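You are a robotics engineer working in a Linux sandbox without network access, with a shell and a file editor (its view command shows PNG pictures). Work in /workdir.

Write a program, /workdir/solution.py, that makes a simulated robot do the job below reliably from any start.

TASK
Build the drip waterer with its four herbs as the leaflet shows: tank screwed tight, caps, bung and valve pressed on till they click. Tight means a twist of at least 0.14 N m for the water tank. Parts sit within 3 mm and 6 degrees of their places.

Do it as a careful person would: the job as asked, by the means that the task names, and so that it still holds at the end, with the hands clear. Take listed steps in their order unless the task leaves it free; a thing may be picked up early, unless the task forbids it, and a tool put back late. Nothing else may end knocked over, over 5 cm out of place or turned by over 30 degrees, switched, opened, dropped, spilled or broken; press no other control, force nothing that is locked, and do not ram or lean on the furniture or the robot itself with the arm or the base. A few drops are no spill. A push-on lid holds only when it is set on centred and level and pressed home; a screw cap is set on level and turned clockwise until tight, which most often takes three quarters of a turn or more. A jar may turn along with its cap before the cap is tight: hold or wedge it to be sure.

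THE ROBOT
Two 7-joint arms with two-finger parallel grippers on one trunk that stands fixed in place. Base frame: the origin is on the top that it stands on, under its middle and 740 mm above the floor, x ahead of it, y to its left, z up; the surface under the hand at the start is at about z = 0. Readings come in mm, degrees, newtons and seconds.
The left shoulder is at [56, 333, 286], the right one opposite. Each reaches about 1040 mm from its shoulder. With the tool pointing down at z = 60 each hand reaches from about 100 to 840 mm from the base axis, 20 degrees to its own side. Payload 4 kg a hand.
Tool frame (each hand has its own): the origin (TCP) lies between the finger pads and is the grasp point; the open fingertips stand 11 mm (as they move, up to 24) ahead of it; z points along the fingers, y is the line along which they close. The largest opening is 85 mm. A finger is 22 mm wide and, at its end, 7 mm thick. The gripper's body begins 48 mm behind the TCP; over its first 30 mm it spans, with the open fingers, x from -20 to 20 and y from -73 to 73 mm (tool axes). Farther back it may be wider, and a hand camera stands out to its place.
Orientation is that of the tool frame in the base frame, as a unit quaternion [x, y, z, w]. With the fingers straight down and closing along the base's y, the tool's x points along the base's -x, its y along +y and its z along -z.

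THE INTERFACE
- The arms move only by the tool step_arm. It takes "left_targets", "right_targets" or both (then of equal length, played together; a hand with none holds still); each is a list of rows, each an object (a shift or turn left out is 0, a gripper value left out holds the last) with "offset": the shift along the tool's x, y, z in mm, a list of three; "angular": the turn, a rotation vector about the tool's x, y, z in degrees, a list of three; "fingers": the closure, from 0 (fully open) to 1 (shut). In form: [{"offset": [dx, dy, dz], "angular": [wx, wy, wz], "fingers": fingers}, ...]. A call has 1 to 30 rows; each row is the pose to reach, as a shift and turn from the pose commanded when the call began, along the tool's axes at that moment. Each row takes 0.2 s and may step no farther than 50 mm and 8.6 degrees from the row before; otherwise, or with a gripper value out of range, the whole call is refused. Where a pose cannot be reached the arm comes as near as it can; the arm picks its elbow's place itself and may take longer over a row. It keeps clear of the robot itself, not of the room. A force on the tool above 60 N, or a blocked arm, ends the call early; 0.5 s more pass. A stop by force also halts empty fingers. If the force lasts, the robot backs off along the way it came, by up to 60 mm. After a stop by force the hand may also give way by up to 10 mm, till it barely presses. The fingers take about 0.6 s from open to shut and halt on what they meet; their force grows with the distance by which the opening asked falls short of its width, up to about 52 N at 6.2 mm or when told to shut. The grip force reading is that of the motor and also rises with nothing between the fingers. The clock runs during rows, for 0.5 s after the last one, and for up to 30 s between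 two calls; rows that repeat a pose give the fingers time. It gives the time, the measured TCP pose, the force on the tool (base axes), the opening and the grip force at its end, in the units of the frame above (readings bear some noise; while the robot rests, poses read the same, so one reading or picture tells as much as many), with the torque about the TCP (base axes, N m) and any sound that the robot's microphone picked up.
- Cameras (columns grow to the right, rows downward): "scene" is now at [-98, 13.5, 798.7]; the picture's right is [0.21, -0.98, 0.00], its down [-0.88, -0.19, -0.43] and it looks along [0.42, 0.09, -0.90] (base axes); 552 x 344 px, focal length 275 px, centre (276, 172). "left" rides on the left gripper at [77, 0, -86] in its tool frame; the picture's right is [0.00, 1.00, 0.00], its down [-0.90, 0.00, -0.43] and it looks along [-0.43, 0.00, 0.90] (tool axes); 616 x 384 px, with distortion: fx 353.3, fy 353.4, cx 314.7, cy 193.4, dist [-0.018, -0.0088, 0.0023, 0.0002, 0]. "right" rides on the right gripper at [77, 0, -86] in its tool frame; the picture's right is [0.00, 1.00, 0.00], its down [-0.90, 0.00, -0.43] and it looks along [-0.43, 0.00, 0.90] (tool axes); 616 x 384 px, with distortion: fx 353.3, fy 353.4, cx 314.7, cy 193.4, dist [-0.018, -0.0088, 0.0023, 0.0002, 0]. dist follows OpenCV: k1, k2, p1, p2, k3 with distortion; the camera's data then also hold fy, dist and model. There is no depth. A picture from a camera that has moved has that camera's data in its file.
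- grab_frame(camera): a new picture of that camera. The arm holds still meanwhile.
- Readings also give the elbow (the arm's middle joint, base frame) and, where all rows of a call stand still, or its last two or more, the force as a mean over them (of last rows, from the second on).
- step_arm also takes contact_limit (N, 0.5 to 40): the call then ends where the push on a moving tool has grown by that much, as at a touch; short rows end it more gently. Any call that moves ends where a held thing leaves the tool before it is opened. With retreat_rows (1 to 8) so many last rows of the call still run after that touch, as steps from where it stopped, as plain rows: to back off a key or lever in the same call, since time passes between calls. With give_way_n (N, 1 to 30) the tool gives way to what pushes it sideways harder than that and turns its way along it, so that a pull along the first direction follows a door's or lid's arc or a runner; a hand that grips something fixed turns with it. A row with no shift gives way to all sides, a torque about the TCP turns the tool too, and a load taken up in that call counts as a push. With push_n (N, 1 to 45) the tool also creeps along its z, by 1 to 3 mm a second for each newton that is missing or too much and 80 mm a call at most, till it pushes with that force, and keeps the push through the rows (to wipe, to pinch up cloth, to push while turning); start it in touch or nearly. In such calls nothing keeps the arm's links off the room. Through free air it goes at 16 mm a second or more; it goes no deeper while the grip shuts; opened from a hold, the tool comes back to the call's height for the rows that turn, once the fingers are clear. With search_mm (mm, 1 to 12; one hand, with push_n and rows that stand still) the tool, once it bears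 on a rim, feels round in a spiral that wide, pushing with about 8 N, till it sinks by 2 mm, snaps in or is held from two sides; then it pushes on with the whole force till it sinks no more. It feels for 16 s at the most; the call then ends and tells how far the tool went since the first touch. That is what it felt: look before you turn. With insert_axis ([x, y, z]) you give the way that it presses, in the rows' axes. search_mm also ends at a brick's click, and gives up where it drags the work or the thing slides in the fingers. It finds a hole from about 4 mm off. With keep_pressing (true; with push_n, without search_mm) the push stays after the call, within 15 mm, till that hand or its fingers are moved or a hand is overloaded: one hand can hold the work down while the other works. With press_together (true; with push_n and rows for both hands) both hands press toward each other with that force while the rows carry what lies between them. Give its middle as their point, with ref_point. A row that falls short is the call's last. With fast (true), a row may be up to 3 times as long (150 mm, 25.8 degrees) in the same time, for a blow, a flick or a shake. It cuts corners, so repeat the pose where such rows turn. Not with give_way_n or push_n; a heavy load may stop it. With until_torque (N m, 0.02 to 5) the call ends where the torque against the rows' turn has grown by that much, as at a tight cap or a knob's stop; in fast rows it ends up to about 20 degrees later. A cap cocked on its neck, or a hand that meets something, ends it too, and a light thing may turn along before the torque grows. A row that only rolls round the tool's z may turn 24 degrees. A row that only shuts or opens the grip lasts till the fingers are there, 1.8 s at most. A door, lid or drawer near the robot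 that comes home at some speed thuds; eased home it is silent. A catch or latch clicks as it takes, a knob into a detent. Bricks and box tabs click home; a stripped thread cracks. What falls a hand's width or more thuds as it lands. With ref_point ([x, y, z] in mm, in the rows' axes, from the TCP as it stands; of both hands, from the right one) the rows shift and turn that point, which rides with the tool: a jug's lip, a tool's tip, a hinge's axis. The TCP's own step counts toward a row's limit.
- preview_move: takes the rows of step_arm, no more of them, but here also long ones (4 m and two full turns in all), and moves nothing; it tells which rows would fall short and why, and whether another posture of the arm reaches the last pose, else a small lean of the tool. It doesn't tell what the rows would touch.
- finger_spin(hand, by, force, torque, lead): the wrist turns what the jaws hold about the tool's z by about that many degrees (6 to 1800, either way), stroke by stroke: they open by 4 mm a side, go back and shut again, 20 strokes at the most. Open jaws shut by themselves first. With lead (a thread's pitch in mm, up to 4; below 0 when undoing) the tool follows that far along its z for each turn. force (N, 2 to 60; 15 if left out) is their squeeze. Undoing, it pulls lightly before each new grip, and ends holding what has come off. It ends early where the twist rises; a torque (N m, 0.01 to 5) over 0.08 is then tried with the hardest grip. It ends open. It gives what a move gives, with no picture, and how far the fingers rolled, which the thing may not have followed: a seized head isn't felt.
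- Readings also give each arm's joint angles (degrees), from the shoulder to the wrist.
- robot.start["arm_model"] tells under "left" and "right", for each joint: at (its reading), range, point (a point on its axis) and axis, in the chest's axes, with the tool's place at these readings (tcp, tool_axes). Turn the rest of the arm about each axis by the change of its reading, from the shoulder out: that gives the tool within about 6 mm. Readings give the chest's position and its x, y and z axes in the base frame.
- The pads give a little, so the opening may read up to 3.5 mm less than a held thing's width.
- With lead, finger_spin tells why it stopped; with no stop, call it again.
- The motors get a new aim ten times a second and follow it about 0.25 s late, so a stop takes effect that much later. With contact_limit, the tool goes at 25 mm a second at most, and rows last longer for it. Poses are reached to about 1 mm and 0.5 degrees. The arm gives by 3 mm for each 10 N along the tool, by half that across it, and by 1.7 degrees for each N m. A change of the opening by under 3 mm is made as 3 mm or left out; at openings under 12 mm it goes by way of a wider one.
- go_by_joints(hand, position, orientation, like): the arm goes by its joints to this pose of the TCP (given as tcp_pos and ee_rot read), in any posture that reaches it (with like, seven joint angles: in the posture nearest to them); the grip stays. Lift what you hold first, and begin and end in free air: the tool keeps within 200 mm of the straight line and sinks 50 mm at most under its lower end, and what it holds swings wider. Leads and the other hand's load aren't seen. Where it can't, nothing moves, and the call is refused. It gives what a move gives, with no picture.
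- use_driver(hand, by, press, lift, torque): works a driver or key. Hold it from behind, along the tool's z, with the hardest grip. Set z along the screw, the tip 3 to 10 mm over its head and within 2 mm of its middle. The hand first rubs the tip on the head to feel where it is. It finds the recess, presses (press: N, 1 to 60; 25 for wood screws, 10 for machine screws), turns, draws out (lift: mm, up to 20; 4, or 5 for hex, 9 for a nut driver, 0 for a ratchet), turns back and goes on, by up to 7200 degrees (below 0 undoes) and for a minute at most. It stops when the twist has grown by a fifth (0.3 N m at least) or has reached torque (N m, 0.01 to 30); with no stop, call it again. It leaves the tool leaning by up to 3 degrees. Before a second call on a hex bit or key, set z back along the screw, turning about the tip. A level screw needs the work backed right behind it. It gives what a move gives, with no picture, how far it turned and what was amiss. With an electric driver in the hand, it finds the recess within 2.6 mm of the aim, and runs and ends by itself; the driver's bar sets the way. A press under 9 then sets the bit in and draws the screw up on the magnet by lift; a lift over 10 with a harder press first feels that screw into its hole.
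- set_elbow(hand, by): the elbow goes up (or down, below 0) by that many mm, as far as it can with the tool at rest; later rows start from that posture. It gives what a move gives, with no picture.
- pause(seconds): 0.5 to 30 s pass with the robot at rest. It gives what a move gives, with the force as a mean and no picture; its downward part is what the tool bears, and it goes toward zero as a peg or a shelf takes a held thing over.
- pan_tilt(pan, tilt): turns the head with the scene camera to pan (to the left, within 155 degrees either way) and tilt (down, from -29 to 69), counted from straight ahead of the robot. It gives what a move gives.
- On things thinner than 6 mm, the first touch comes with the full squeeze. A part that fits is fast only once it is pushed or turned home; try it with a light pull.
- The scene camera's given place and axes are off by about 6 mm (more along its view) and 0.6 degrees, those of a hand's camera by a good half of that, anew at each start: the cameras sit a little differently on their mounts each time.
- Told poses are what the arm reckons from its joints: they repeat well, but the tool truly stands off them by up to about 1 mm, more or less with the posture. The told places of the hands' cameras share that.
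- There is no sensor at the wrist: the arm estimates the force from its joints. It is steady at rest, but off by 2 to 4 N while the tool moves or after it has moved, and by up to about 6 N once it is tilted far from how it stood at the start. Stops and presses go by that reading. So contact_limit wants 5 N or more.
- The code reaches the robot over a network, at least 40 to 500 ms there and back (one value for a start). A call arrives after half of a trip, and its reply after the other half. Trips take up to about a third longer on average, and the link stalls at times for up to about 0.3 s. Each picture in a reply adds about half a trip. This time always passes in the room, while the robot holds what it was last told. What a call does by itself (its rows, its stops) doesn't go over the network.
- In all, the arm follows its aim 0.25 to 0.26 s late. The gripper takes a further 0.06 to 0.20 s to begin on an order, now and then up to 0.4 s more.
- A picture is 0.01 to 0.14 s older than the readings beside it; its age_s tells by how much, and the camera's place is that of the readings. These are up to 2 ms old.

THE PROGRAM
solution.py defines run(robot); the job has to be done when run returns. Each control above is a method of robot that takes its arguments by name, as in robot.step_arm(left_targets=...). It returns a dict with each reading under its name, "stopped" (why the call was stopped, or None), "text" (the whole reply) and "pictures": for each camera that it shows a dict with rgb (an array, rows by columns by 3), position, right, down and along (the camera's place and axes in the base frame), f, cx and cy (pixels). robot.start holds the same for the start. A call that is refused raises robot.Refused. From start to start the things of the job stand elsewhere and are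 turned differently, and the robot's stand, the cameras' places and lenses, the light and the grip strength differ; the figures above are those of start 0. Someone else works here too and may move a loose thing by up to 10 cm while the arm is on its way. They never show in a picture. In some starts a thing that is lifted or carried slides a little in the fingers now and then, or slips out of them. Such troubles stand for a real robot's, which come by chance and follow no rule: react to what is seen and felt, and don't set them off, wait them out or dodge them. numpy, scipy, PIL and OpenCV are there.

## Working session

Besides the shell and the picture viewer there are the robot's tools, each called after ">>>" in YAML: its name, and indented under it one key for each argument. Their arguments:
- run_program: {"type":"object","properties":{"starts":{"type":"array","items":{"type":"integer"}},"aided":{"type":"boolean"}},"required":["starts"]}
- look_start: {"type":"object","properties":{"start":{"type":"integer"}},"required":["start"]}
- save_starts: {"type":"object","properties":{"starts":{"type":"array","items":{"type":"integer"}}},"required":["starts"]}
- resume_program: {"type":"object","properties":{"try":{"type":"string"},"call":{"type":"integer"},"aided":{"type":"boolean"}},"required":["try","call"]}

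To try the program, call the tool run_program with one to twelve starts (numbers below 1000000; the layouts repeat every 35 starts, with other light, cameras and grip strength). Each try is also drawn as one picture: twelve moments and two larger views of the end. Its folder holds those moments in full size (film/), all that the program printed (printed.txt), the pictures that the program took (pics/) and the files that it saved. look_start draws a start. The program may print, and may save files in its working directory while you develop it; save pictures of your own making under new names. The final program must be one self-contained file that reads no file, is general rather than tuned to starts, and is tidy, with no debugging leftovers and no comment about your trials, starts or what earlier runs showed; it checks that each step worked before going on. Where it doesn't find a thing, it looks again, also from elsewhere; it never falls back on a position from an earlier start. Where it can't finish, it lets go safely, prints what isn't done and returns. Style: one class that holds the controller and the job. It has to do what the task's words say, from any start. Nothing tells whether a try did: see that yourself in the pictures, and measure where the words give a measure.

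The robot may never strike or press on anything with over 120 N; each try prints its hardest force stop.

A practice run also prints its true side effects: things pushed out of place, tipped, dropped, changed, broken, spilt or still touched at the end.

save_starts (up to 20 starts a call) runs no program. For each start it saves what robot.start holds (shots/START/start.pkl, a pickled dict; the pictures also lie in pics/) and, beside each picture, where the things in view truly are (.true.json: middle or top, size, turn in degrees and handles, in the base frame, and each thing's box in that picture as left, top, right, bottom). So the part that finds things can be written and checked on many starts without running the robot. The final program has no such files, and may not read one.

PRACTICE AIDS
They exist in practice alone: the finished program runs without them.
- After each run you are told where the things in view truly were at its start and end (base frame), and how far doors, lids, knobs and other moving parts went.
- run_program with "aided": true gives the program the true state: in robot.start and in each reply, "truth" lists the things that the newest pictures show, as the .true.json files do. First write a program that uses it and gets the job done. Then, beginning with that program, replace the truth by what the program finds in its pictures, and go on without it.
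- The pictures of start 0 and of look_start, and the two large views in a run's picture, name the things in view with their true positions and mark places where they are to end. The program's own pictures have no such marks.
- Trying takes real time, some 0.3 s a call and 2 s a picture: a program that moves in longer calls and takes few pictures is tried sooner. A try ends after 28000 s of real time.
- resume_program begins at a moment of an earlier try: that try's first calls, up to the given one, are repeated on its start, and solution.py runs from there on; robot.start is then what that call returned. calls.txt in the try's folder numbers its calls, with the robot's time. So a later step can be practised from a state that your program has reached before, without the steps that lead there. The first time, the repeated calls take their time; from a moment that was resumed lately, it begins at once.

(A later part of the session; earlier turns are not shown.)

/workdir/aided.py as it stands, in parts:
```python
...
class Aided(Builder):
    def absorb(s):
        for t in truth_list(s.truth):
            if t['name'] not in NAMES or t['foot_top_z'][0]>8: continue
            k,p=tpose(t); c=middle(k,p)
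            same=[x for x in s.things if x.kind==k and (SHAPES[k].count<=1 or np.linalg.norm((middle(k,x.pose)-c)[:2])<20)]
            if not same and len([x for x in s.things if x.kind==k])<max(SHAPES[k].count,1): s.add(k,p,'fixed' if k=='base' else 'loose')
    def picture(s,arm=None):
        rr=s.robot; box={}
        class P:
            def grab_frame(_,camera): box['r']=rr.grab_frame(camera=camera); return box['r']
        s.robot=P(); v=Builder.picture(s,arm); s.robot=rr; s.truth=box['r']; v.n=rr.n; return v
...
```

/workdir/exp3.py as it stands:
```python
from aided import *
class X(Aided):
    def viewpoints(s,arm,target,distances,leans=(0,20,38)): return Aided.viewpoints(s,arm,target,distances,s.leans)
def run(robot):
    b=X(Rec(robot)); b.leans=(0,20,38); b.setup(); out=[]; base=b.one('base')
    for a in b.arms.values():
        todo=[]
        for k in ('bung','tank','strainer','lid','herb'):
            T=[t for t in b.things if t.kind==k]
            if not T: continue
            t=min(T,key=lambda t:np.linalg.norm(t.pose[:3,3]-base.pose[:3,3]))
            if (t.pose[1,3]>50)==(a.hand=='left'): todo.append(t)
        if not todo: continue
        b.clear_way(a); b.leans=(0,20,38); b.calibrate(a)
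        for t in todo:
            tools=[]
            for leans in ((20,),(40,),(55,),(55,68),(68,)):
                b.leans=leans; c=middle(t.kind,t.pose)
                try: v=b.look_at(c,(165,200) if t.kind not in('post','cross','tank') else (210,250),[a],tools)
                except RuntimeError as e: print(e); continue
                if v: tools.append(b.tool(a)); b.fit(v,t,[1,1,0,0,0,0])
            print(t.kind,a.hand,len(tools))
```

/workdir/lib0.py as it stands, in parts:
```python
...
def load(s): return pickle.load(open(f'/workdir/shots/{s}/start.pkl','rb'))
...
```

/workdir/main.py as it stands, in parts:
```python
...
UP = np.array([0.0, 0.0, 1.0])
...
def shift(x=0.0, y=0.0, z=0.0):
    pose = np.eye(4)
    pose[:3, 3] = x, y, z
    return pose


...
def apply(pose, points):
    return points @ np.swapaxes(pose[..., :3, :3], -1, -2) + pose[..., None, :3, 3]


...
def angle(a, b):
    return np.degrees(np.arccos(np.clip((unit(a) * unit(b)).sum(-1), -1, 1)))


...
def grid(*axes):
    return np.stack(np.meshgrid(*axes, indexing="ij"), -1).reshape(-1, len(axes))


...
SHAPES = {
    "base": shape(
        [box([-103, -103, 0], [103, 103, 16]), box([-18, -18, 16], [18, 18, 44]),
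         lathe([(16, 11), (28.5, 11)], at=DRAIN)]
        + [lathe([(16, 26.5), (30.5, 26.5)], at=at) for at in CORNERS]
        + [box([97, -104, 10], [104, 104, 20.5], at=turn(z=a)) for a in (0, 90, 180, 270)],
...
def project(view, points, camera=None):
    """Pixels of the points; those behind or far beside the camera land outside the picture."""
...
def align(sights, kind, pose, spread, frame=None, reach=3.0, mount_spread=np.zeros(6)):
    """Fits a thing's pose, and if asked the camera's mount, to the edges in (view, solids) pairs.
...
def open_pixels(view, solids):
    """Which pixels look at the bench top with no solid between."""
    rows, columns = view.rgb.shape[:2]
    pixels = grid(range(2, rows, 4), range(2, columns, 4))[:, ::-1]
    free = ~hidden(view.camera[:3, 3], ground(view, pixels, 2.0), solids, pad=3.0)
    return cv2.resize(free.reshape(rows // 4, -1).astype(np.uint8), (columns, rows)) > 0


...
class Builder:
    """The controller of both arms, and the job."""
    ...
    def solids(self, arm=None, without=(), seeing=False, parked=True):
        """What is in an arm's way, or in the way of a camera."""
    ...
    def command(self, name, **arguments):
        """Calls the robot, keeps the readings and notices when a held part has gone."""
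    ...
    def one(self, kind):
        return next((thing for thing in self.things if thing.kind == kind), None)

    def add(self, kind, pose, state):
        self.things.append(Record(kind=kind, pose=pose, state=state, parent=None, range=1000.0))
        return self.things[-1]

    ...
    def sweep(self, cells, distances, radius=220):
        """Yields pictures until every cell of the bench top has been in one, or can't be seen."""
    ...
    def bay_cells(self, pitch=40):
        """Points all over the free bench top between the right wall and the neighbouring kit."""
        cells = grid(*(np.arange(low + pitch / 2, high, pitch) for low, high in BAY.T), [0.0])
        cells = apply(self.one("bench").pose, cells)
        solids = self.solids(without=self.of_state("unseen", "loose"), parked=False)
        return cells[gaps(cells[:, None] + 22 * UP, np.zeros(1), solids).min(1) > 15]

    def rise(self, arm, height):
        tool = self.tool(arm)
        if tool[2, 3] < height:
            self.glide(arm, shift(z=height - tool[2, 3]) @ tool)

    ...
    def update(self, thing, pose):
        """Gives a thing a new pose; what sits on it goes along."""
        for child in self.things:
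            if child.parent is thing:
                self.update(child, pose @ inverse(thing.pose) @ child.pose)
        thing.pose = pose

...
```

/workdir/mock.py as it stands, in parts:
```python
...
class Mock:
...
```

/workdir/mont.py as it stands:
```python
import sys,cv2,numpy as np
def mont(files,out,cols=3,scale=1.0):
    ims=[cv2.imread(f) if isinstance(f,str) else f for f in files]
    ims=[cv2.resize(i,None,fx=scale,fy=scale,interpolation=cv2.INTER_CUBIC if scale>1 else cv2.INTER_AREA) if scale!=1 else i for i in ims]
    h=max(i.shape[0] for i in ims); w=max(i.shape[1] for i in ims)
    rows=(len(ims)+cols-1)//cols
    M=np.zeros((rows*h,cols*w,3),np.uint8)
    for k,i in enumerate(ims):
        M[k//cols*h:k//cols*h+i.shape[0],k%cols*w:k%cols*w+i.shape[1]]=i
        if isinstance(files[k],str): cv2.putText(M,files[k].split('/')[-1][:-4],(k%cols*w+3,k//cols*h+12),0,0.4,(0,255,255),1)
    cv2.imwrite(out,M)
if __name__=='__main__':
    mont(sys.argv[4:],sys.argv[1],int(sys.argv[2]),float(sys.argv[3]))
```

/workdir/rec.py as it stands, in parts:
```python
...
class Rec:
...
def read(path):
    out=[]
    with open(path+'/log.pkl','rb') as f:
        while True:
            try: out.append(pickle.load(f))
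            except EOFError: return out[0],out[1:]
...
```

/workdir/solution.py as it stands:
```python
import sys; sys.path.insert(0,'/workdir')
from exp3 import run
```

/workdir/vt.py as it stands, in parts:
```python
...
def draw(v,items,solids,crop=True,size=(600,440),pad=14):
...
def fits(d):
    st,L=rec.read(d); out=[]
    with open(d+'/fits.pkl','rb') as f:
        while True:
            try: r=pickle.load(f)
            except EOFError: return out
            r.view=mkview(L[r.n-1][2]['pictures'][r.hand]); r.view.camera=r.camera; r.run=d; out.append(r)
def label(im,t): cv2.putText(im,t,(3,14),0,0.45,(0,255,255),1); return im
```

```bash
cd /workdir; cat > t9.py <<'E'
from vt import *
import sys
F=sum([fits('runs/'+d) for d in ('014_start2','014_start0','014_start19','015_start1','015_start5')],[])
if __name__=='__main__':
    ims=[]
    for k in sys.argv[1:]:
        G=[r for r in F if r.kind==k]; G.sort(key=lambda r:-angle(r.camera[:3,3]-r.pose[:3,3],UP))
        for r in [G[0],G[1],G[3],G[len(G)//2],G[-1]]:
            ims.append(label(draw(r.view,[(k,align([(r.view,r.solids)],k,r.pose,[2,2,0,0,0,3*(r.pose[2,2]<.5)]).pose)],r.solids,size=(320,330),pad=10),f'{r.run[-6:]} {r.n} {k}'))
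    mont(ims,'tmp/a.png',5)
E
python3 t9.py bung cap valve dripper; cp tmp/a.png tmp/b.png; python3 t9.py tank strainer lid herb
```

```text
(no output)
```

View /workdir/tmp/b.png

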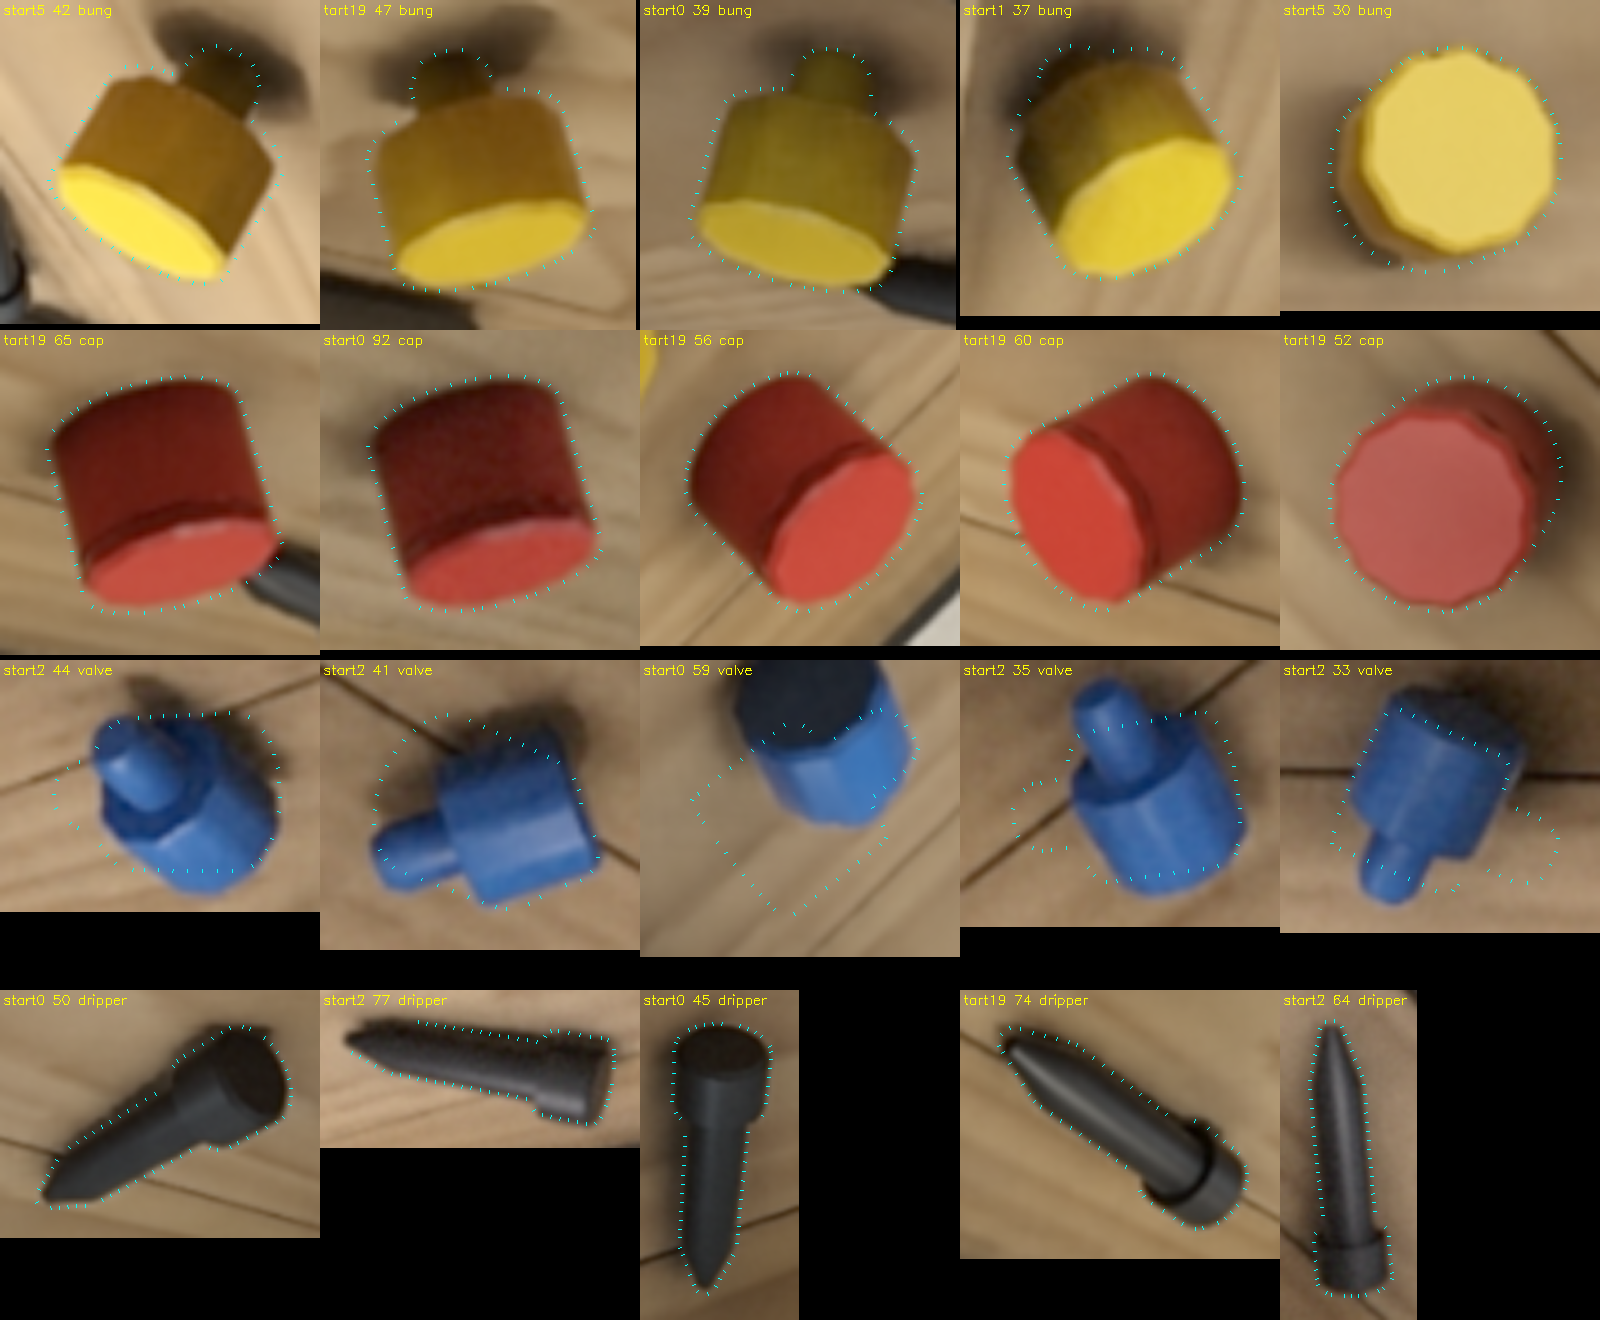

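View /workdir/tmp/a.png

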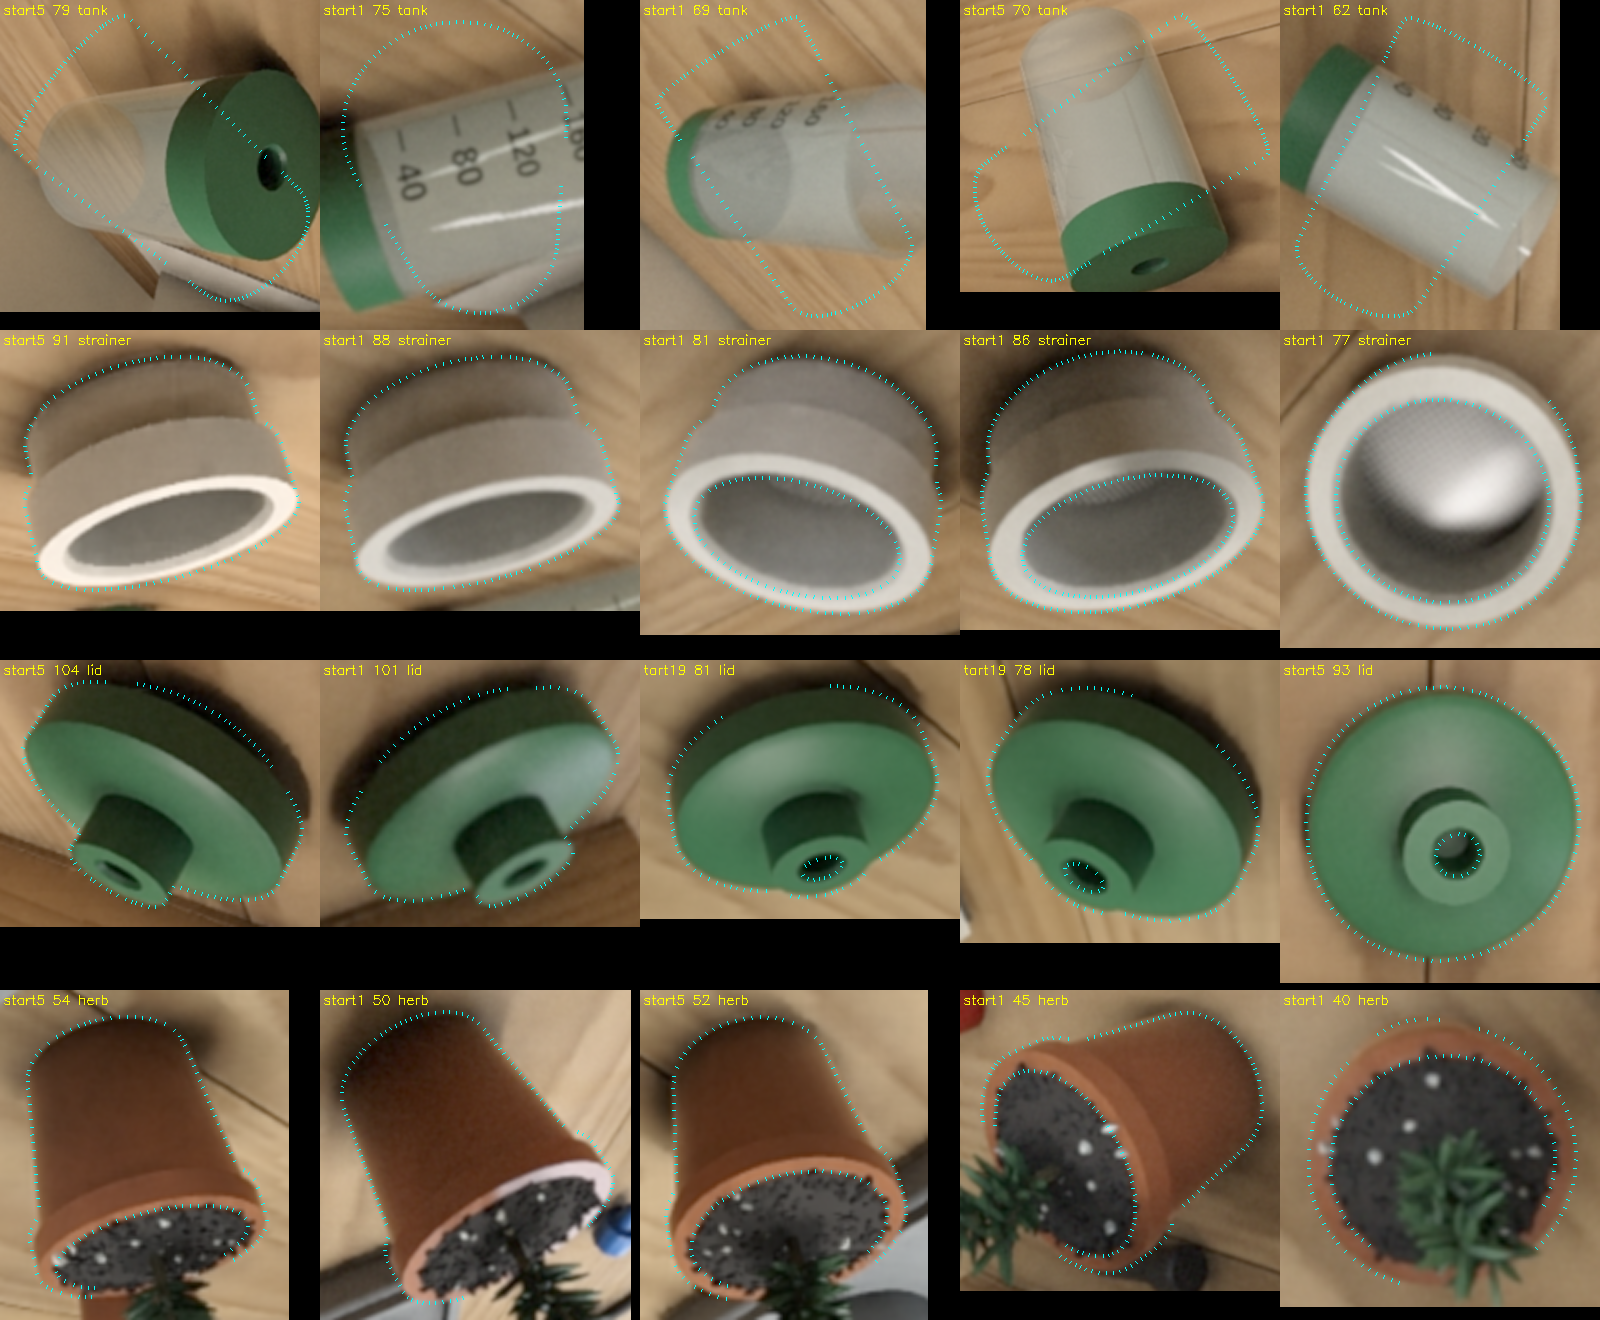

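```bash
cd /workdir; cat > exp4.py <<'E'
from aided import *
def run(robot):
    b=Aided(Rec(robot)); s=b
    s.truth=s.robot.start; s.absorb(); post=s.one('post').pose[:3,3]*[1,1,0]
    s.add('bench',shift(*post+[272,-282,0]),'fixed'); s.add('rack',shift(*post+[-26.5,47,0]),'fixed'); s.add('leaflet',shift(*post+[45,330,0]),'fixed')
    s.command('pan_tilt',pan=150,tilt=0); s.picture(); s.absorb()
    for a in s.arms.values(): s.rise(a,380)
    V=[]
    try:
        for v in s.sweep(s.bay_cells(),(500,600)):
            s.absorb(); V.append((v.arm.hand,dict((k,x) for k,x in b.readings.items() if k not in('pictures',)),b.robot.n))
            if len(V)>=9: break
    except RuntimeError as e: print(e)
    pickle.dump((b.things,V),open('views.pkl','wb')); print(len(V),len(b.things))
E
sed -i 's/exp3/exp4/' solution.py
```

```text
(no output)
```

>>> run_program:
  starts: [4,6,7,9,11,16,17,31]
  aided: true

```text
start 4: the program ran to its end; ended at 43 s after 22 calls; force stops 0; side effects: none; picture: runs/016_start4/film.png
truly, at the start (base frame, mm): waterer base middle [309.0, -350.0, 22.0], turned -90.0 degrees; square post middle [462.0, -655.0, 79.0], turned -90.0 degrees; pipe cross middle [260.0, -149.0, 21.0], turned -92.0 degrees; dripper middle [199.0, -635.0, 6.0], turned -24.0 degrees; potted herb middle [87.0, -527.0, 42.0], turned -161.0 degrees; dripper middle [317.0, -729.0, 6.0], turned -148.0 degrees; potted herb middle [67.0, -672.0, 42.0], turned -135.0 degrees; dripper middle [427.0, -482.0, 6.0], turned -72.0 degrees; potted herb middle [310.0, -602.0, 42.0], turned 74.0 degrees; dripper middle [361.0, -764.0, 6.0], turned 9.0 degrees; tank strainer middle [391.0, -95.0, 16.0], turned -170.0 degrees; tank lid middle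 [225.0, -7.0, 15.0], turned -25.0 degrees; dripper cap middle [216.0, -739.0, 10.0], turned -44.0 degrees; dripper cap middle [239.0, -810.0, 10.0], turned -102.0 degrees; dripper cap middle [532.0, -648.0, 10.0], turned -119.0 degrees; dripper cap middle [221.0, -570.0, 10.0], turned -4.0 degrees
truly, at the end (base frame, mm): pipe cross middle [260.0, -149.0, 21.0], turned -92.0 degrees; dripper middle [199.0, -635.0, 6.0], turned -24.0 degrees; potted herb middle [87.0, -527.0, 42.0], turned -161.0 degrees; dripper middle [317.0, -729.0, 6.0], turned -148.0 degrees; potted herb middle [67.0, -672.0, 42.0], turned -135.0 degrees; dripper middle [361.0, -764.0, 6.0], turned 9.0 degrees; tank strainer middle [391.0, -95.0, 16.0], turned -170.0 degrees; tank lid middle [225.0, -7.0, 15.0], turned -25.0 degrees; dripper cap middle [216.0, -739.0, 10.0], turned -44.0 degrees; dripper cap middle [239.0, -810.0, 10.0], turned -102.0 degrees; water tank middle [553.0, -76.0, 30.0], turned -162.0 degrees; oak upright middle [376.0, 185.0, 91.0], turned -90.0 degrees; corked cutting middle [406.0, 125.0, 55.0], turned -90.0 degrees; corked cutting middle [346.0, 125.0, 55.0], turned -90.0 degrees
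   [4] left hand out of reach, approached as far as the arm can: row 2 (row 2: joint 6 at its end (1 is at the shoulder); short by 13.0 mm and 0.0 degrees)
9 23

start 6: the program ran to its end; ended at 34 s after 22 calls; force stops 0; side effects: none; picture: runs/016_start6/film.png
truly, at the start (base frame, mm): waterer base middle [274.0, -312.0, 22.0], turned 0.0 degrees; square post middle [462.0, -655.0, 79.0], turned -90.0 degrees; pipe cross middle [197.0, -88.0, 21.0], turned 88.0 degrees; potted herb middle [168.0, -490.0, 42.0], turned -36.0 degrees; dripper middle [170.0, -695.0, 6.0], turned 106.0 degrees; potted herb middle [185.0, -600.0, 42.0], turned -90.0 degrees; dripper middle [81.0, -470.0, 6.0], turned -85.0 degrees; potted herb middle [45.0, -670.0, 42.0], turned 132.0 degrees; dripper middle [332.0, -550.0, 6.0], turned -116.0 degrees; potted herb middle [295.0, -662.0, 42.0], turned 49.0 degrees; dripper middle [378.0, -813.0, 6.0], turned 20.0 degrees; tank strainer middle [516.0, -70.0, 16.0], turned -37.0 degrees; tank lid middle [438.0, -248.0, 15.0], turned -148.0 degrees; dripper cap middle [596.0, -664.0, 10.0], turned -165.0 degrees; dripper cap middle [327.0, -795.0, 10.0], turned -52.0 degrees; dripper cap middle [274.0, -475.0, 10.0], turned -165.0 degrees
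truly, at the end (base frame, mm): waterer base middle [274.0, -312.0, 22.0], turned 0.0 degrees; pipe cross middle [197.0, -88.0, 21.0], turned 88.0 degrees; potted herb middle [168.0, -490.0, 42.0], turned -36.0 degrees; dripper middle [170.0, -695.0, 6.0], turned 106.0 degrees; potted herb middle [185.0, -600.0, 42.0], turned -90.0 degrees; dripper middle [81.0, -470.0, 6.0], turned -85.0 degrees; potted herb middle [45.0, -670.0, 42.0], turned 132.0 degrees; dripper middle [332.0, -550.0, 6.0], turned -116.0 degrees; potted herb middle [295.0, -662.0, 42.0], turned 49.0 degrees; tank lid middle [438.0, -248.0, 15.0], turned -148.0 degrees; dripper cap middle [274.0, -475.0, 10.0], turned -165.0 degrees; dripper cap middle [243.0, -546.0, 10.0], turned -62.0 degrees; water tank middle [360.0, -27.0, 30.0], turned -2.0 degrees; air valve middle [255.0, -595.0, 9.0], turned 76.0 degrees; corked cutting middle [226.0, 125.0, 55.0], turned -90.0 degrees; walnut peg middle [248.0, 185.0, 60.0], turned -90.0 degrees
9 23

start 7: the program ran to its end; ended at 41 s after 22 calls; force stops 0; side effects: none; picture: runs/016_start7/film.png
truly, at the start (base frame, mm): waterer base middle [305.0, 66.0, 22.0], turned -90.0 degrees; square post middle [462.0, -255.0, 79.0], turned -90.0 degrees; pipe cross middle [325.0, 377.0, 21.0], turned -91.0 degrees; potted herb middle [260.0, -146.0, 42.0], turned 176.0 degrees; dripper middle [455.0, 133.0, 6.0], turned -36.0 degrees; potted herb middle [502.0, -368.0, 42.0], turned 113.0 degrees; dripper middle [133.0, -258.0, 6.0], turned 76.0 degrees; potted herb middle [148.0, -68.0, 42.0], turned 6.0 degrees; dripper middle [350.0, -351.0, 6.0], turned 179.0 degrees; potted herb middle [271.0, -261.0, 42.0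], turned 105.0 degrees; dripper middle [236.0, -83.0, 6.0], turned 89.0 degrees; tank strainer middle [471.0, 368.0, 16.0], turned -15.0 degrees; tank lid middle [146.0, 269.0, 15.0], turned -7.0 degrees; dripper cap middle [347.0, -119.0, 10.0], turned -141.0 degrees; dripper cap middle [444.0, -25.0, 10.0], turned -99.0 degrees; dripper cap middle [116.0, -158.0, 10.0], turned -22.0 degrees
truly, at the end (base frame, mm): waterer base middle [305.0, 66.0, 22.0], turned -90.0 degrees; pipe cross middle [325.0, 377.0, 21.0], turned -91.0 degrees; potted herb middle [260.0, -146.0, 42.0], turned 176.0 degrees; potted herb middle [148.0, -68.0, 42.0], turned 6.0 degrees; tank lid middle [146.0, 269.0, 15.0], turned -7.0 degrees; dripper cap middle [116.0, -158.0, 10.0], turned -22.0 degrees; water tank middle [385.0, 252.0, 30.0], turned 5.0 degrees; corked cutting middle [226.0, 525.0, 55.0], turned -90.0 degrees; corked cutting middle [286.0, 525.0, 55.0], turned -90.0 degrees; walnut peg middle [248.0, 585.0, 60.0], turned -90.0 degrees; corked cutting middle [346.0, 525.0, 55.0], turned -90.0 degrees; oak upright middle [376.0, 585.0, 91.0], turned -90.0 degrees; corked cutting middle [406.0, 525.0, 55.0], turned -90.0 degrees
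9 23

start 9: the program ran to its end; ended at 42 s after 23 calls; force stops 0; side effects: none; picture: runs/016_start9/film.png
truly, at the start (base frame, mm): waterer base middle [215.0, 59.0, 22.0], turned -176.0 degrees; square post middle [462.0, -255.0, 79.0], turned -90.0 degrees; pipe cross middle [209.0, 369.0, 21.0], turned -161.0 degrees; potted herb middle [33.0, -207.0, 42.0], turned -136.0 degrees; dripper middle [233.0, -165.0, 6.0], turned 83.0 degrees; potted herb middle [591.0, -244.0, 42.0], turned -101.0 degrees; dripper middle [463.0, -62.0, 6.0], turned -169.0 degrees; potted herb middle [395.0, 0.0, 42.0], turned -164.0 degrees; dripper middle [407.0, -60.0, 6.0], turned -177.0 degrees; potted herb middle [502.0, -379.0, 42.0], turned -20.0 degrees; tank strainer middle [431.0, 291.0, 16.0], turned 25.0 degrees; tank lid middle [388.0, 189.0, 15.0], turned 11.0 degrees; dripper cap middle [230.0, -222.0, 10.0], turned -80.0 degrees; dripper cap middle [333.0, -158.0, 10.0], turned -95.0 degrees; dripper cap middle [523.0, -225.0, 10.0], turned -178.0 degrees; dripper cap middle [125.0, -112.0, 10.0], turned 102.0 degrees
truly, at the end (base frame, mm): waterer base middle [215.0, 59.0, 22.0], turned -176.0 degrees; square post middle [462.0, -255.0, 79.0], turned -90.0 degrees; pipe cross middle [209.0, 369.0, 21.0], turned -161.0 degrees; dripper middle [233.0, -165.0, 6.0], turned 83.0 degrees; potted herb middle [591.0, -244.0, 42.0], turned -101.0 degrees; dripper middle [463.0, -62.0, 6.0], turned -169.0 degrees; potted herb middle [395.0, 0.0, 42.0], turned -164.0 degrees; dripper middle [407.0, -60.0, 6.0], turned -177.0 degrees; potted herb middle [502.0, -379.0, 42.0], turned -20.0 degrees; dripper middle [312.0, -336.0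, 6.0], turned 71.0 degrees; tank strainer middle [431.0, 291.0, 16.0], turned 25.0 degrees; tank lid middle [388.0, 189.0, 15.0], turned 11.0 degrees; dripper cap middle [230.0, -222.0, 10.0], turned -80.0 degrees; dripper cap middle [333.0, -158.0, 10.0], turned -95.0 degrees; dripper cap middle [523.0, -225.0, 10.0], turned -178.0 degrees; dripper cap middle [125.0, -112.0, 10.0], turned 102.0 degrees
9 23

start 11: the program ran to its end; ended at 46 s after 25 calls; force stops 0; side effects: none; picture: runs/016_start11/film.png
truly, at the start (base frame, mm): waterer base middle [309.0, 50.0, 22.0], turned -90.0 degrees; square post middle [462.0, -255.0, 79.0], turned -90.0 degrees; pipe cross middle [276.0, 350.0, 21.0], turned 142.0 degrees; potted herb middle [215.0, -124.0, 42.0], turned 1.0 degrees; dripper middle [451.0, -74.0, 6.0], turned 112.0 degrees; potted herb middle [359.0, -357.0, 42.0], turned -145.0 degrees; dripper middle [126.0, 16.0, 6.0], turned 71.0 degrees; potted herb middle [247.0, -386.0, 42.0], turned -91.0 degrees; dripper middle [54.0, -203.0, 6.0], turned 64.0 degrees; potted herb middle [301.0, -189.0, 42.0], turned 18.0 degrees; dripper middle [309.0, -280.0, 6.0], turned 150.0 degrees; tank strainer middle [441.0, 427.0, 16.0], turned 75.0 degrees; tank lid middle [422.0, 204.0, 15.0], turned -94.0 degrees; dripper cap middle [152.0, -119.0, 10.0], turned 164.0 degrees; dripper cap middle [624.0, -236.0, 10.0], turned -98.0 degrees; dripper cap middle [429.0, -396.0, 10.0], turned -163.0 degrees
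truly, at the end (base frame, mm): waterer base middle [309.0, 50.0, 22.0], turned -90.0 degrees; potted herb middle [215.0, -124.0, 42.0], turned 1.0 degrees; dripper middle [451.0, -74.0, 6.0], turned 112.0 degrees; potted herb middle [359.0, -357.0, 42.0], turned -145.0 degrees; potted herb middle [247.0, -386.0, 42.0], turned -91.0 degrees; potted herb middle [301.0, -189.0, 42.0], turned 18.0 degrees; dripper cap middle [152.0, -119.0, 10.0], turned 164.0 degrees; dripper cap middle [429.0, -396.0, 10.0], turned -163.0 degrees
9 23

start 16: the program ran to its end; ended at 43 s after 24 calls; force stops 0; side effects: none; picture: runs/016_start16/film.png
truly, at the start (base frame, mm): waterer base middle [216.0, 64.0, 22.0], turned -90.0 degrees; square post middle [412.0, -255.0, 79.0], turned -90.0 degrees; pipe cross middle [263.0, 285.0, 21.0], turned -90.0 degrees; potted herb middle [265.0, -228.0, 42.0], turned -100.0 degrees; dripper middle [391.0, -7.0, 6.0], turned -111.0 degrees; potted herb middle [143.0, -128.0, 42.0], turned 75.0 degrees; dripper middle [552.0, -213.0, 6.0], turned 145.0 degrees; potted herb middle [253.0, -108.0, 42.0], turned -99.0 degrees; dripper middle [291.0, -166.0, 6.0], turned -100.0 degrees; potted herb middle [268.0, -321.0, 42.0], turned 158.0 degrees; dripper middle [186.0, -254.0, 6.0], turned -102.0 degrees; tank strainer middle [401.0, 420.0, 16.0], turned -122.0 degrees; tank lid middle [389.0, 149.0, 15.0], turned 166.0 degrees; dripper cap middle [31.0, -252.0, 10.0], turned 165.0 degrees; dripper cap middle [133.0, -351.0, 10.0], turned -11.0 degrees; dripper cap middle [497.0, -185.0, 10.0], turned 73.0 degrees
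truly, at the end (base frame, mm): waterer base middle [216.0, 64.0, 22.0], turned -90.0 degrees; potted herb middle [143.0, -128.0, 42.0], turned 75.0 degrees; potted herb middle [268.0, -321.0, 42.0], turned 158.0 degrees; dripper middle [186.0, -254.0, 6.0], turned -102.0 degrees; dripper cap middle [31.0, -252.0, 10.0], turned 165.0 degrees; dripper cap middle [133.0, -351.0, 10.0], turned -11.0 degrees; drain bung middle [78.0, -245.0, 13.0], turned 53.0 degrees
9 23

start 17: the program ran to its end; ended at 38 s after 22 calls; force stops 0; side effects: none; picture: runs/016_start17/film.png
truly, at the start (base frame, mm): waterer base middle [224.0, 159.0, 22.0], turned 168.0 degrees; square post middle [462.0, -155.0, 79.0], turned -90.0 degrees; pipe cross middle [286.0, 391.0, 21.0], turned -23.0 degrees; potted herb middle [95.0, -32.0, 42.0], turned 80.0 degrees; dripper middle [414.0, 73.0, 6.0], turned -23.0 degrees; potted herb middle [58.0, -153.0, 42.0], turned -149.0 degrees; dripper middle [428.0, 190.0, 6.0], turned -87.0 degrees; potted herb middle [172.0, -15.0, 42.0], turned 2.0 degrees; dripper middle [325.0, -59.0, 6.0], turned 17.0 degrees; potted herb middle [442.0, -275.0, 42.0], turned -60.0 degrees; dripper middle [262.0, -60.0, 6.0], turned 94.0 degrees; tank strainer middle [412.0, 556.0, 16.0], turned 17.0 degrees; tank lid middle [434.0, 308.0, 15.0], turned -86.0 degrees; dripper cap middle [312.0, -225.0, 10.0], turned 100.0 degrees; dripper cap middle [636.0, -101.0, 10.0], turned 13.0 degrees; dripper cap middle [580.0, -123.0, 10.0], turned -139.0 degrees
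truly, at the end (base frame, mm): waterer base middle [224.0, 159.0, 22.0], turned 168.0 degrees; pipe cross middle [286.0, 391.0, 21.0], turned -23.0 degrees; potted herb middle [95.0, -32.0, 42.0], turned 80.0 degrees; dripper middle [414.0, 73.0, 6.0], turned -23.0 degrees; potted herb middle [58.0, -153.0, 42.0], turned -149.0 degrees; dripper middle [428.0, 190.0, 6.0], turned -87.0 degrees; tank strainer middle [412.0, 556.0, 16.0], turned 17.0 degrees; tank lid middle [434.0, 308.0, 15.0], turned -86.0 degrees; water tank middle [525.0, 517.0, 30.0], turned -77.0 degrees; oak upright middle [376.0, 685.0, 91.0], turned -90.0 degrees; corked cutting middle [406.0, 625.0, 55.0], turned -90.0 degrees; corked cutting middle [346.0, 625.0, 55.0], turned -90.0 degrees; corked cutting middle [286.0, 625.0, 55.0], turned -90.0 degrees; corked cutting middle [226.0, 625.0, 55.0], turned -90.0 degrees; walnut peg middle [248.0, 685.0, 60.0], turned -90.0 degrees
9 23

start 31: the program ran to its end; ended at 44 s after 22 calls; force stops 0; side effects: none; picture: runs/016_start31/film.png
truly, at the start (base frame, mm): waterer base middle [309.0, -350.0, 22.0], turned -90.0 degrees; square post middle [462.0, -655.0, 79.0], turned -90.0 degrees; pipe cross middle [162.0, -119.0, 21.0], turned 32.0 degrees; potted herb middle [152.0, -346.0, 42.0], turned -114.0 degrees; dripper middle [360.0, -686.0, 6.0], turned -114.0 degrees; potted herb middle [88.0, -677.0, 42.0], turned 128.0 degrees; potted herb middle [357.0, -776.0, 42.0], turned -73.0 degrees; dripper middle [505.0, -697.0, 6.0], turned -10.0 degrees; potted herb middle [308.0, -590.0, 42.0], turned -145.0 degrees; dripper middle [32.0, -526.0, 6.0], turned 74.0 degrees; tank strainer middle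 [409.0, -80.0, 16.0], turned -139.0 degrees; tank lid middle [496.0, 34.0, 15.0], turned 94.0 degrees; dripper cap middle [187.0, -557.0, 10.0], turned 112.0 degrees; dripper cap middle [263.0, -505.0, 10.0], turned 66.0 degrees; dripper cap middle [282.0, -663.0, 10.0], turned -77.0 degrees; dripper cap middle [430.0, -768.0, 10.0], turned 167.0 degrees
truly, at the end (base frame, mm): waterer base middle [309.0, -350.0, 22.0], turned -90.0 degrees; pipe cross middle [162.0, -119.0, 21.0], turned 32.0 degrees; potted herb middle [152.0, -346.0, 42.0], turned -114.0 degrees; potted herb middle [88.0, -677.0, 42.0], turned 128.0 degrees; dripper middle [110.0, -471.0, 6.0], turned 110.0 degrees; potted herb middle [357.0, -776.0, 42.0], turned -73.0 degrees; dripper middle [32.0, -526.0, 6.0], turned 74.0 degrees; dripper cap middle [187.0, -557.0, 10.0], turned 112.0 degrees; dripper cap middle [263.0, -505.0, 10.0], turned 66.0 degrees; dripper cap middle [282.0, -663.0, 10.0], turned -77.0 degrees
9 23
```

```bash
cd /workdir; cat > sv.py <<'E'
"""survey pictures for offline detector work"""
from vt import *
from mock import Mock
import glob
def surveys(pattern='runs/016_*'):
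    for d in sorted(glob.glob(pattern)):
        st,L=rec.read(d); things,V=pickle.load(open(d+'/views.pkl','rb'))
        m=Mock(0); m.start=st; b=Builder(m); views=[]
        for hand,R,n in V: views.append((hand,R,L[n-1][2]))
        yield d,b,things,views
def take(b,hand,R,reply):
    b.readings.update(R); b.robot.grab_frame=lambda camera:reply
    return b.picture(b.arms[hand])
E
cat > t10.py <<'E'
from sv import *
import matplotlib; matplotlib.use('Agg'); import matplotlib.pyplot as plt
S={}
for d,b,things,views in surveys():
    b.things=things; W=[]
    for hand,R,rep in views[:6]:
        v=take(b,hand,R,rep); fixed=b.solids(v.arm,[t for t in things if t.state=='loose' or t.kind=='base'],seeing=True)
        op=open_pixels(v,fixed); uv=v.logs[...,[0,2]]-v.logs[...,1:2]; L=v.logs[...,1]
        warm=op&(uv[...,0]>0.1)&(uv[...,1]<-0.15); w=np.median(uv[warm],0); W.append(np.r_[w,np.exp(np.median(L[warm]))])
        uv=uv-w; wood=(op&(np.abs(uv).max(2)<0.15)).astype(np.float32)
        rel=L-cv2.blur(L*wood,(41,41))/(cv2.blur(wood,(41,41))+1e-4)
        allm=np.zeros(L.shape,np.uint8)
        for t in things:
            if t.state!='loose' and t.kind!='base': continue
            m=np.zeros(L.shape,np.uint8)
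            for p in SHAPES[t.kind].pieces: cv2.fillConvexPoly(m,cv2.convexHull(project(v,apply(t.pose,p.points)).round().astype(np.int32)),1)
            allm|=m; m=(m>0)&op
            if m.sum(): S.setdefault(t.kind,[]).append(np.c_[uv[m],rel[m]][::max(1,m.sum()//150)])
        m=op&(cv2.dilate(allm,np.ones((13,13)))==0); S.setdefault('wood',[]).append(np.c_[uv[m],rel[m]][::200])
    print(d[-8:],np.array(W).T.round(2).tolist())
fig,ax=plt.subplots(4,7,figsize=(21,12))
for i,(k,v) in enumerate(S.items()):
    v=np.vstack(v); a=ax[i//7*2,i%7]; a.scatter(v[:,0],v[:,1],s=1,c=v[:,2],vmin=-1.5,vmax=.7,cmap='jet'); a.set_title(k); a.set_xlim(-1.2,1.2); a.set_ylim(-1.2,1.2); a.grid()
    a=ax[i//7*2+1,i%7]; a.scatter(v[:,1]-v[:,0],v[:,2],s=1); a.set_xlim(-1,1.6); a.set_ylim(-2,1); a.grid()
plt.tight_layout(); plt.savefig('tmp/a.png',dpi=80)
E
OMP_NUM_THREADS=1 python3 t10.py
```

```text
Traceback (most recent call last):
  File "/workdir/t10.py", line 2, in <module>
    import matplotlib; matplotlib.use('Agg'); import matplotlib.pyplot as plt
    ^^^^^^^^^^^^^^^^^
ModuleNotFoundError: No module named 'matplotlib'
```

View /workdir/tmp/a.png

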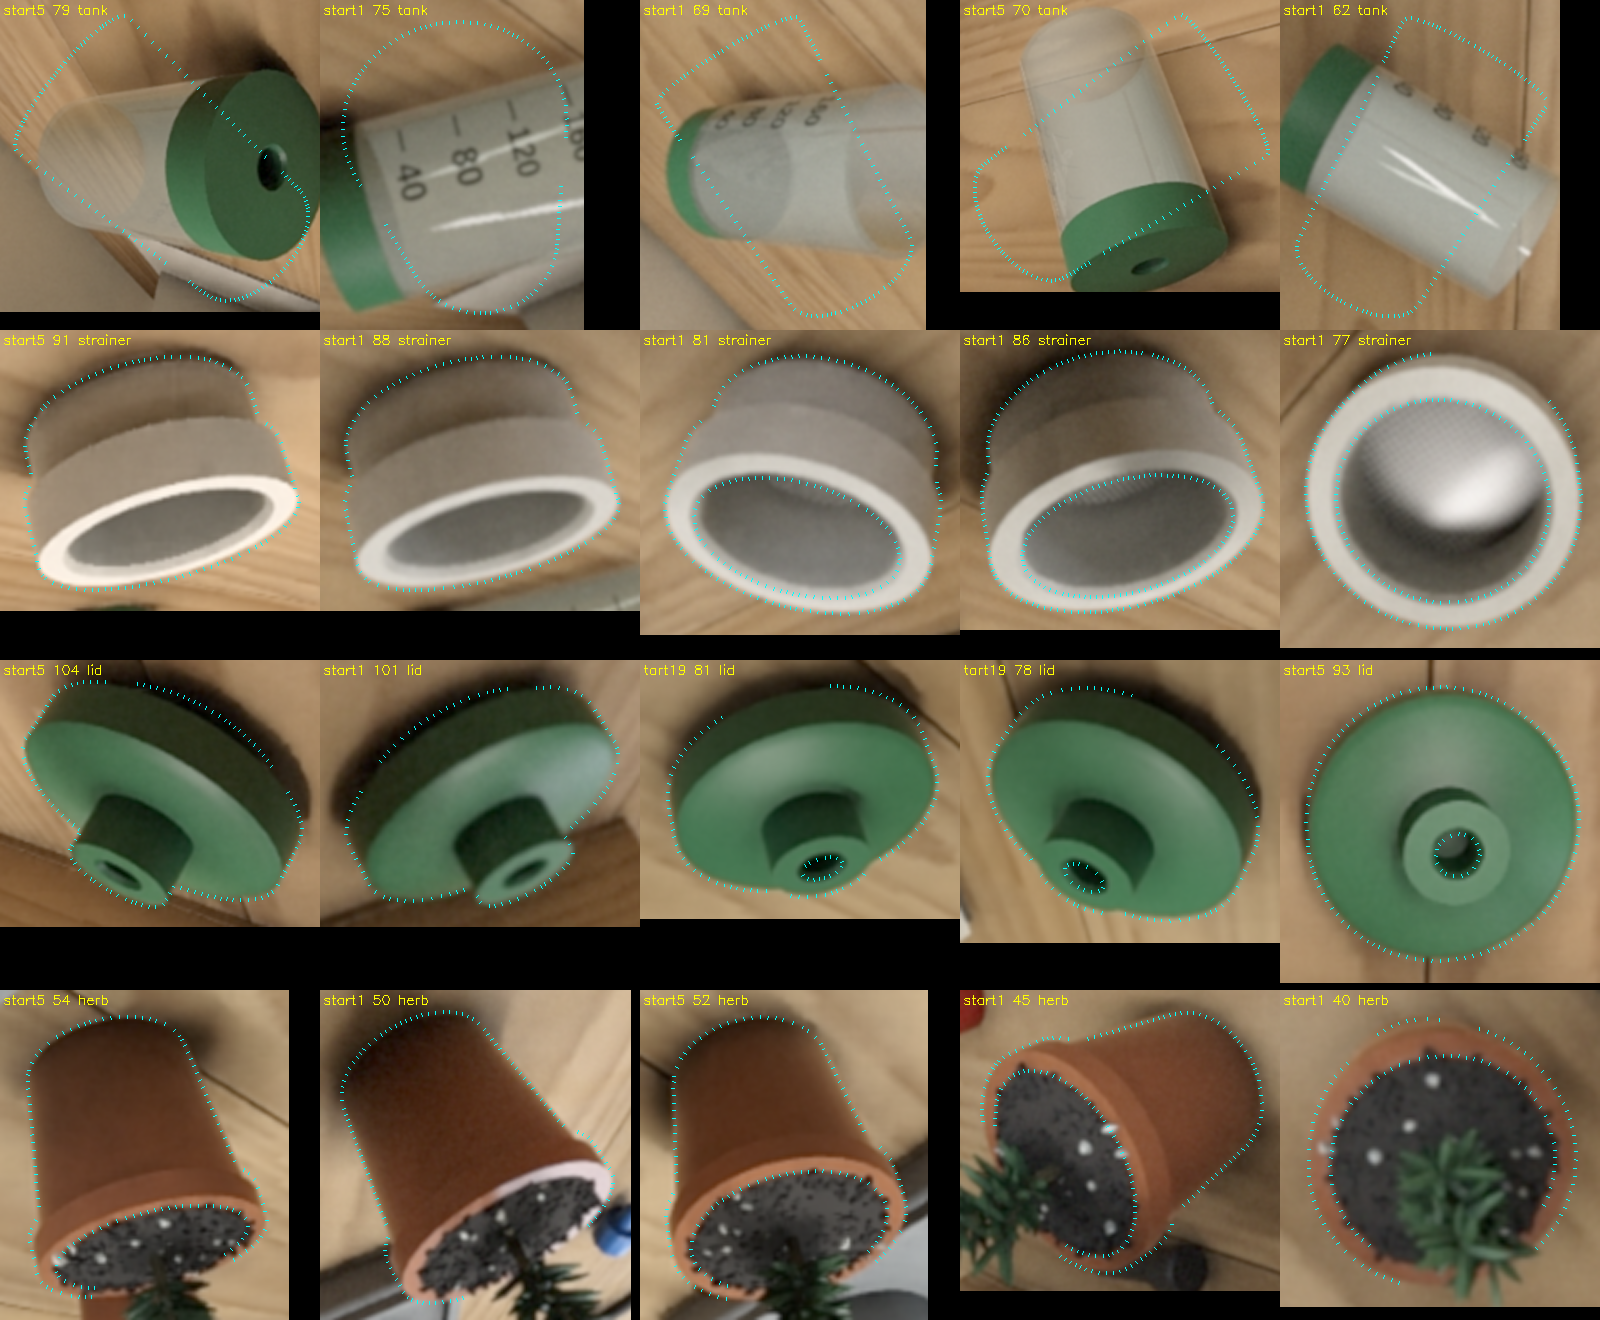

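```bash
cd /workdir; python3 - <<'E'
s=open('t10.py').read()
s=s.replace("import matplotlib; matplotlib.use('Agg'); import matplotlib.pyplot as plt\n","")
s=s[:s.index('fig,ax')]+'''
def sc(x,y,c,t,xr,yr):
    im=np.full((240,240,3),255,np.uint8); f=lambda x,y:(np.clip((x-xr[0])/(xr[1]-xr[0])*240,0,239).astype(int),np.clip(239-(y-yr[0])/(yr[1]-yr[0])*240,0,239).astype(int))
    for g in np.arange(-2,2.1,.5):
        a,b=f(np.array(g),np.array(g)); im[:,a]=200 if g else 100; im[b]=200 if g else 100
    a,b=f(x,y); im[b,a]=cv2.applyColorMap((np.clip((c+1.5)/2.2,0,1)*255).astype('uint8'),cv2.COLORMAP_JET)[:,0]
    cv2.putText(im,t,(3,14),0,0.45,(0,0,0),1); return im
A=[];B=[]
for k,v in S.items():
    v=np.vstack(v); A.append(sc(v[:,0],v[:,1],v[:,2],k+' u,v',(-1.2,1.2),(-1.2,1.2))); B.append(sc(v[:,1]-v[:,0],v[:,2],v[:,2],k+' v-u,rel',(-1,1.6),(-2,1)))
mont(A[:7]+B[:7]+A[7:]+[A[0]*0]*(14-len(A))+B[7:],'tmp/a.png',7)
'''
s=s.replace("print(d[-8:],np.array(W).T.round(2).tolist())","print(d[-8:],np.min(W,0),np.max(W,0))")
open('t10.py','w').write(s)
E
OMP_NUM_THREADS=1 python3 t10.py
```

```text
_start11 [ 0.17 -0.52 77.3 ] [  0.35  -0.32 103.31]
_start16 [ 0.13 -0.51 71.23] [ 0.33 -0.3  98.62]
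_start17 [ 0.25 -0.46 79.61] [  0.3   -0.39 100.23]
_start31 [  0.21  -0.36 109.87] [  0.24  -0.35 139.  ]
6_start4 [ 0.21 -0.46 79.03] [  0.32  -0.32 103.05]
6_start6 [ 0.2  -0.43 75.48] [  0.29  -0.31 107.58]
6_start7 [ 0.23 -0.5  84.56] [  0.31  -0.43 105.05]
6_start9 [ 0.28 -0.5  81.05] [  0.35  -0.41 114.37]
```

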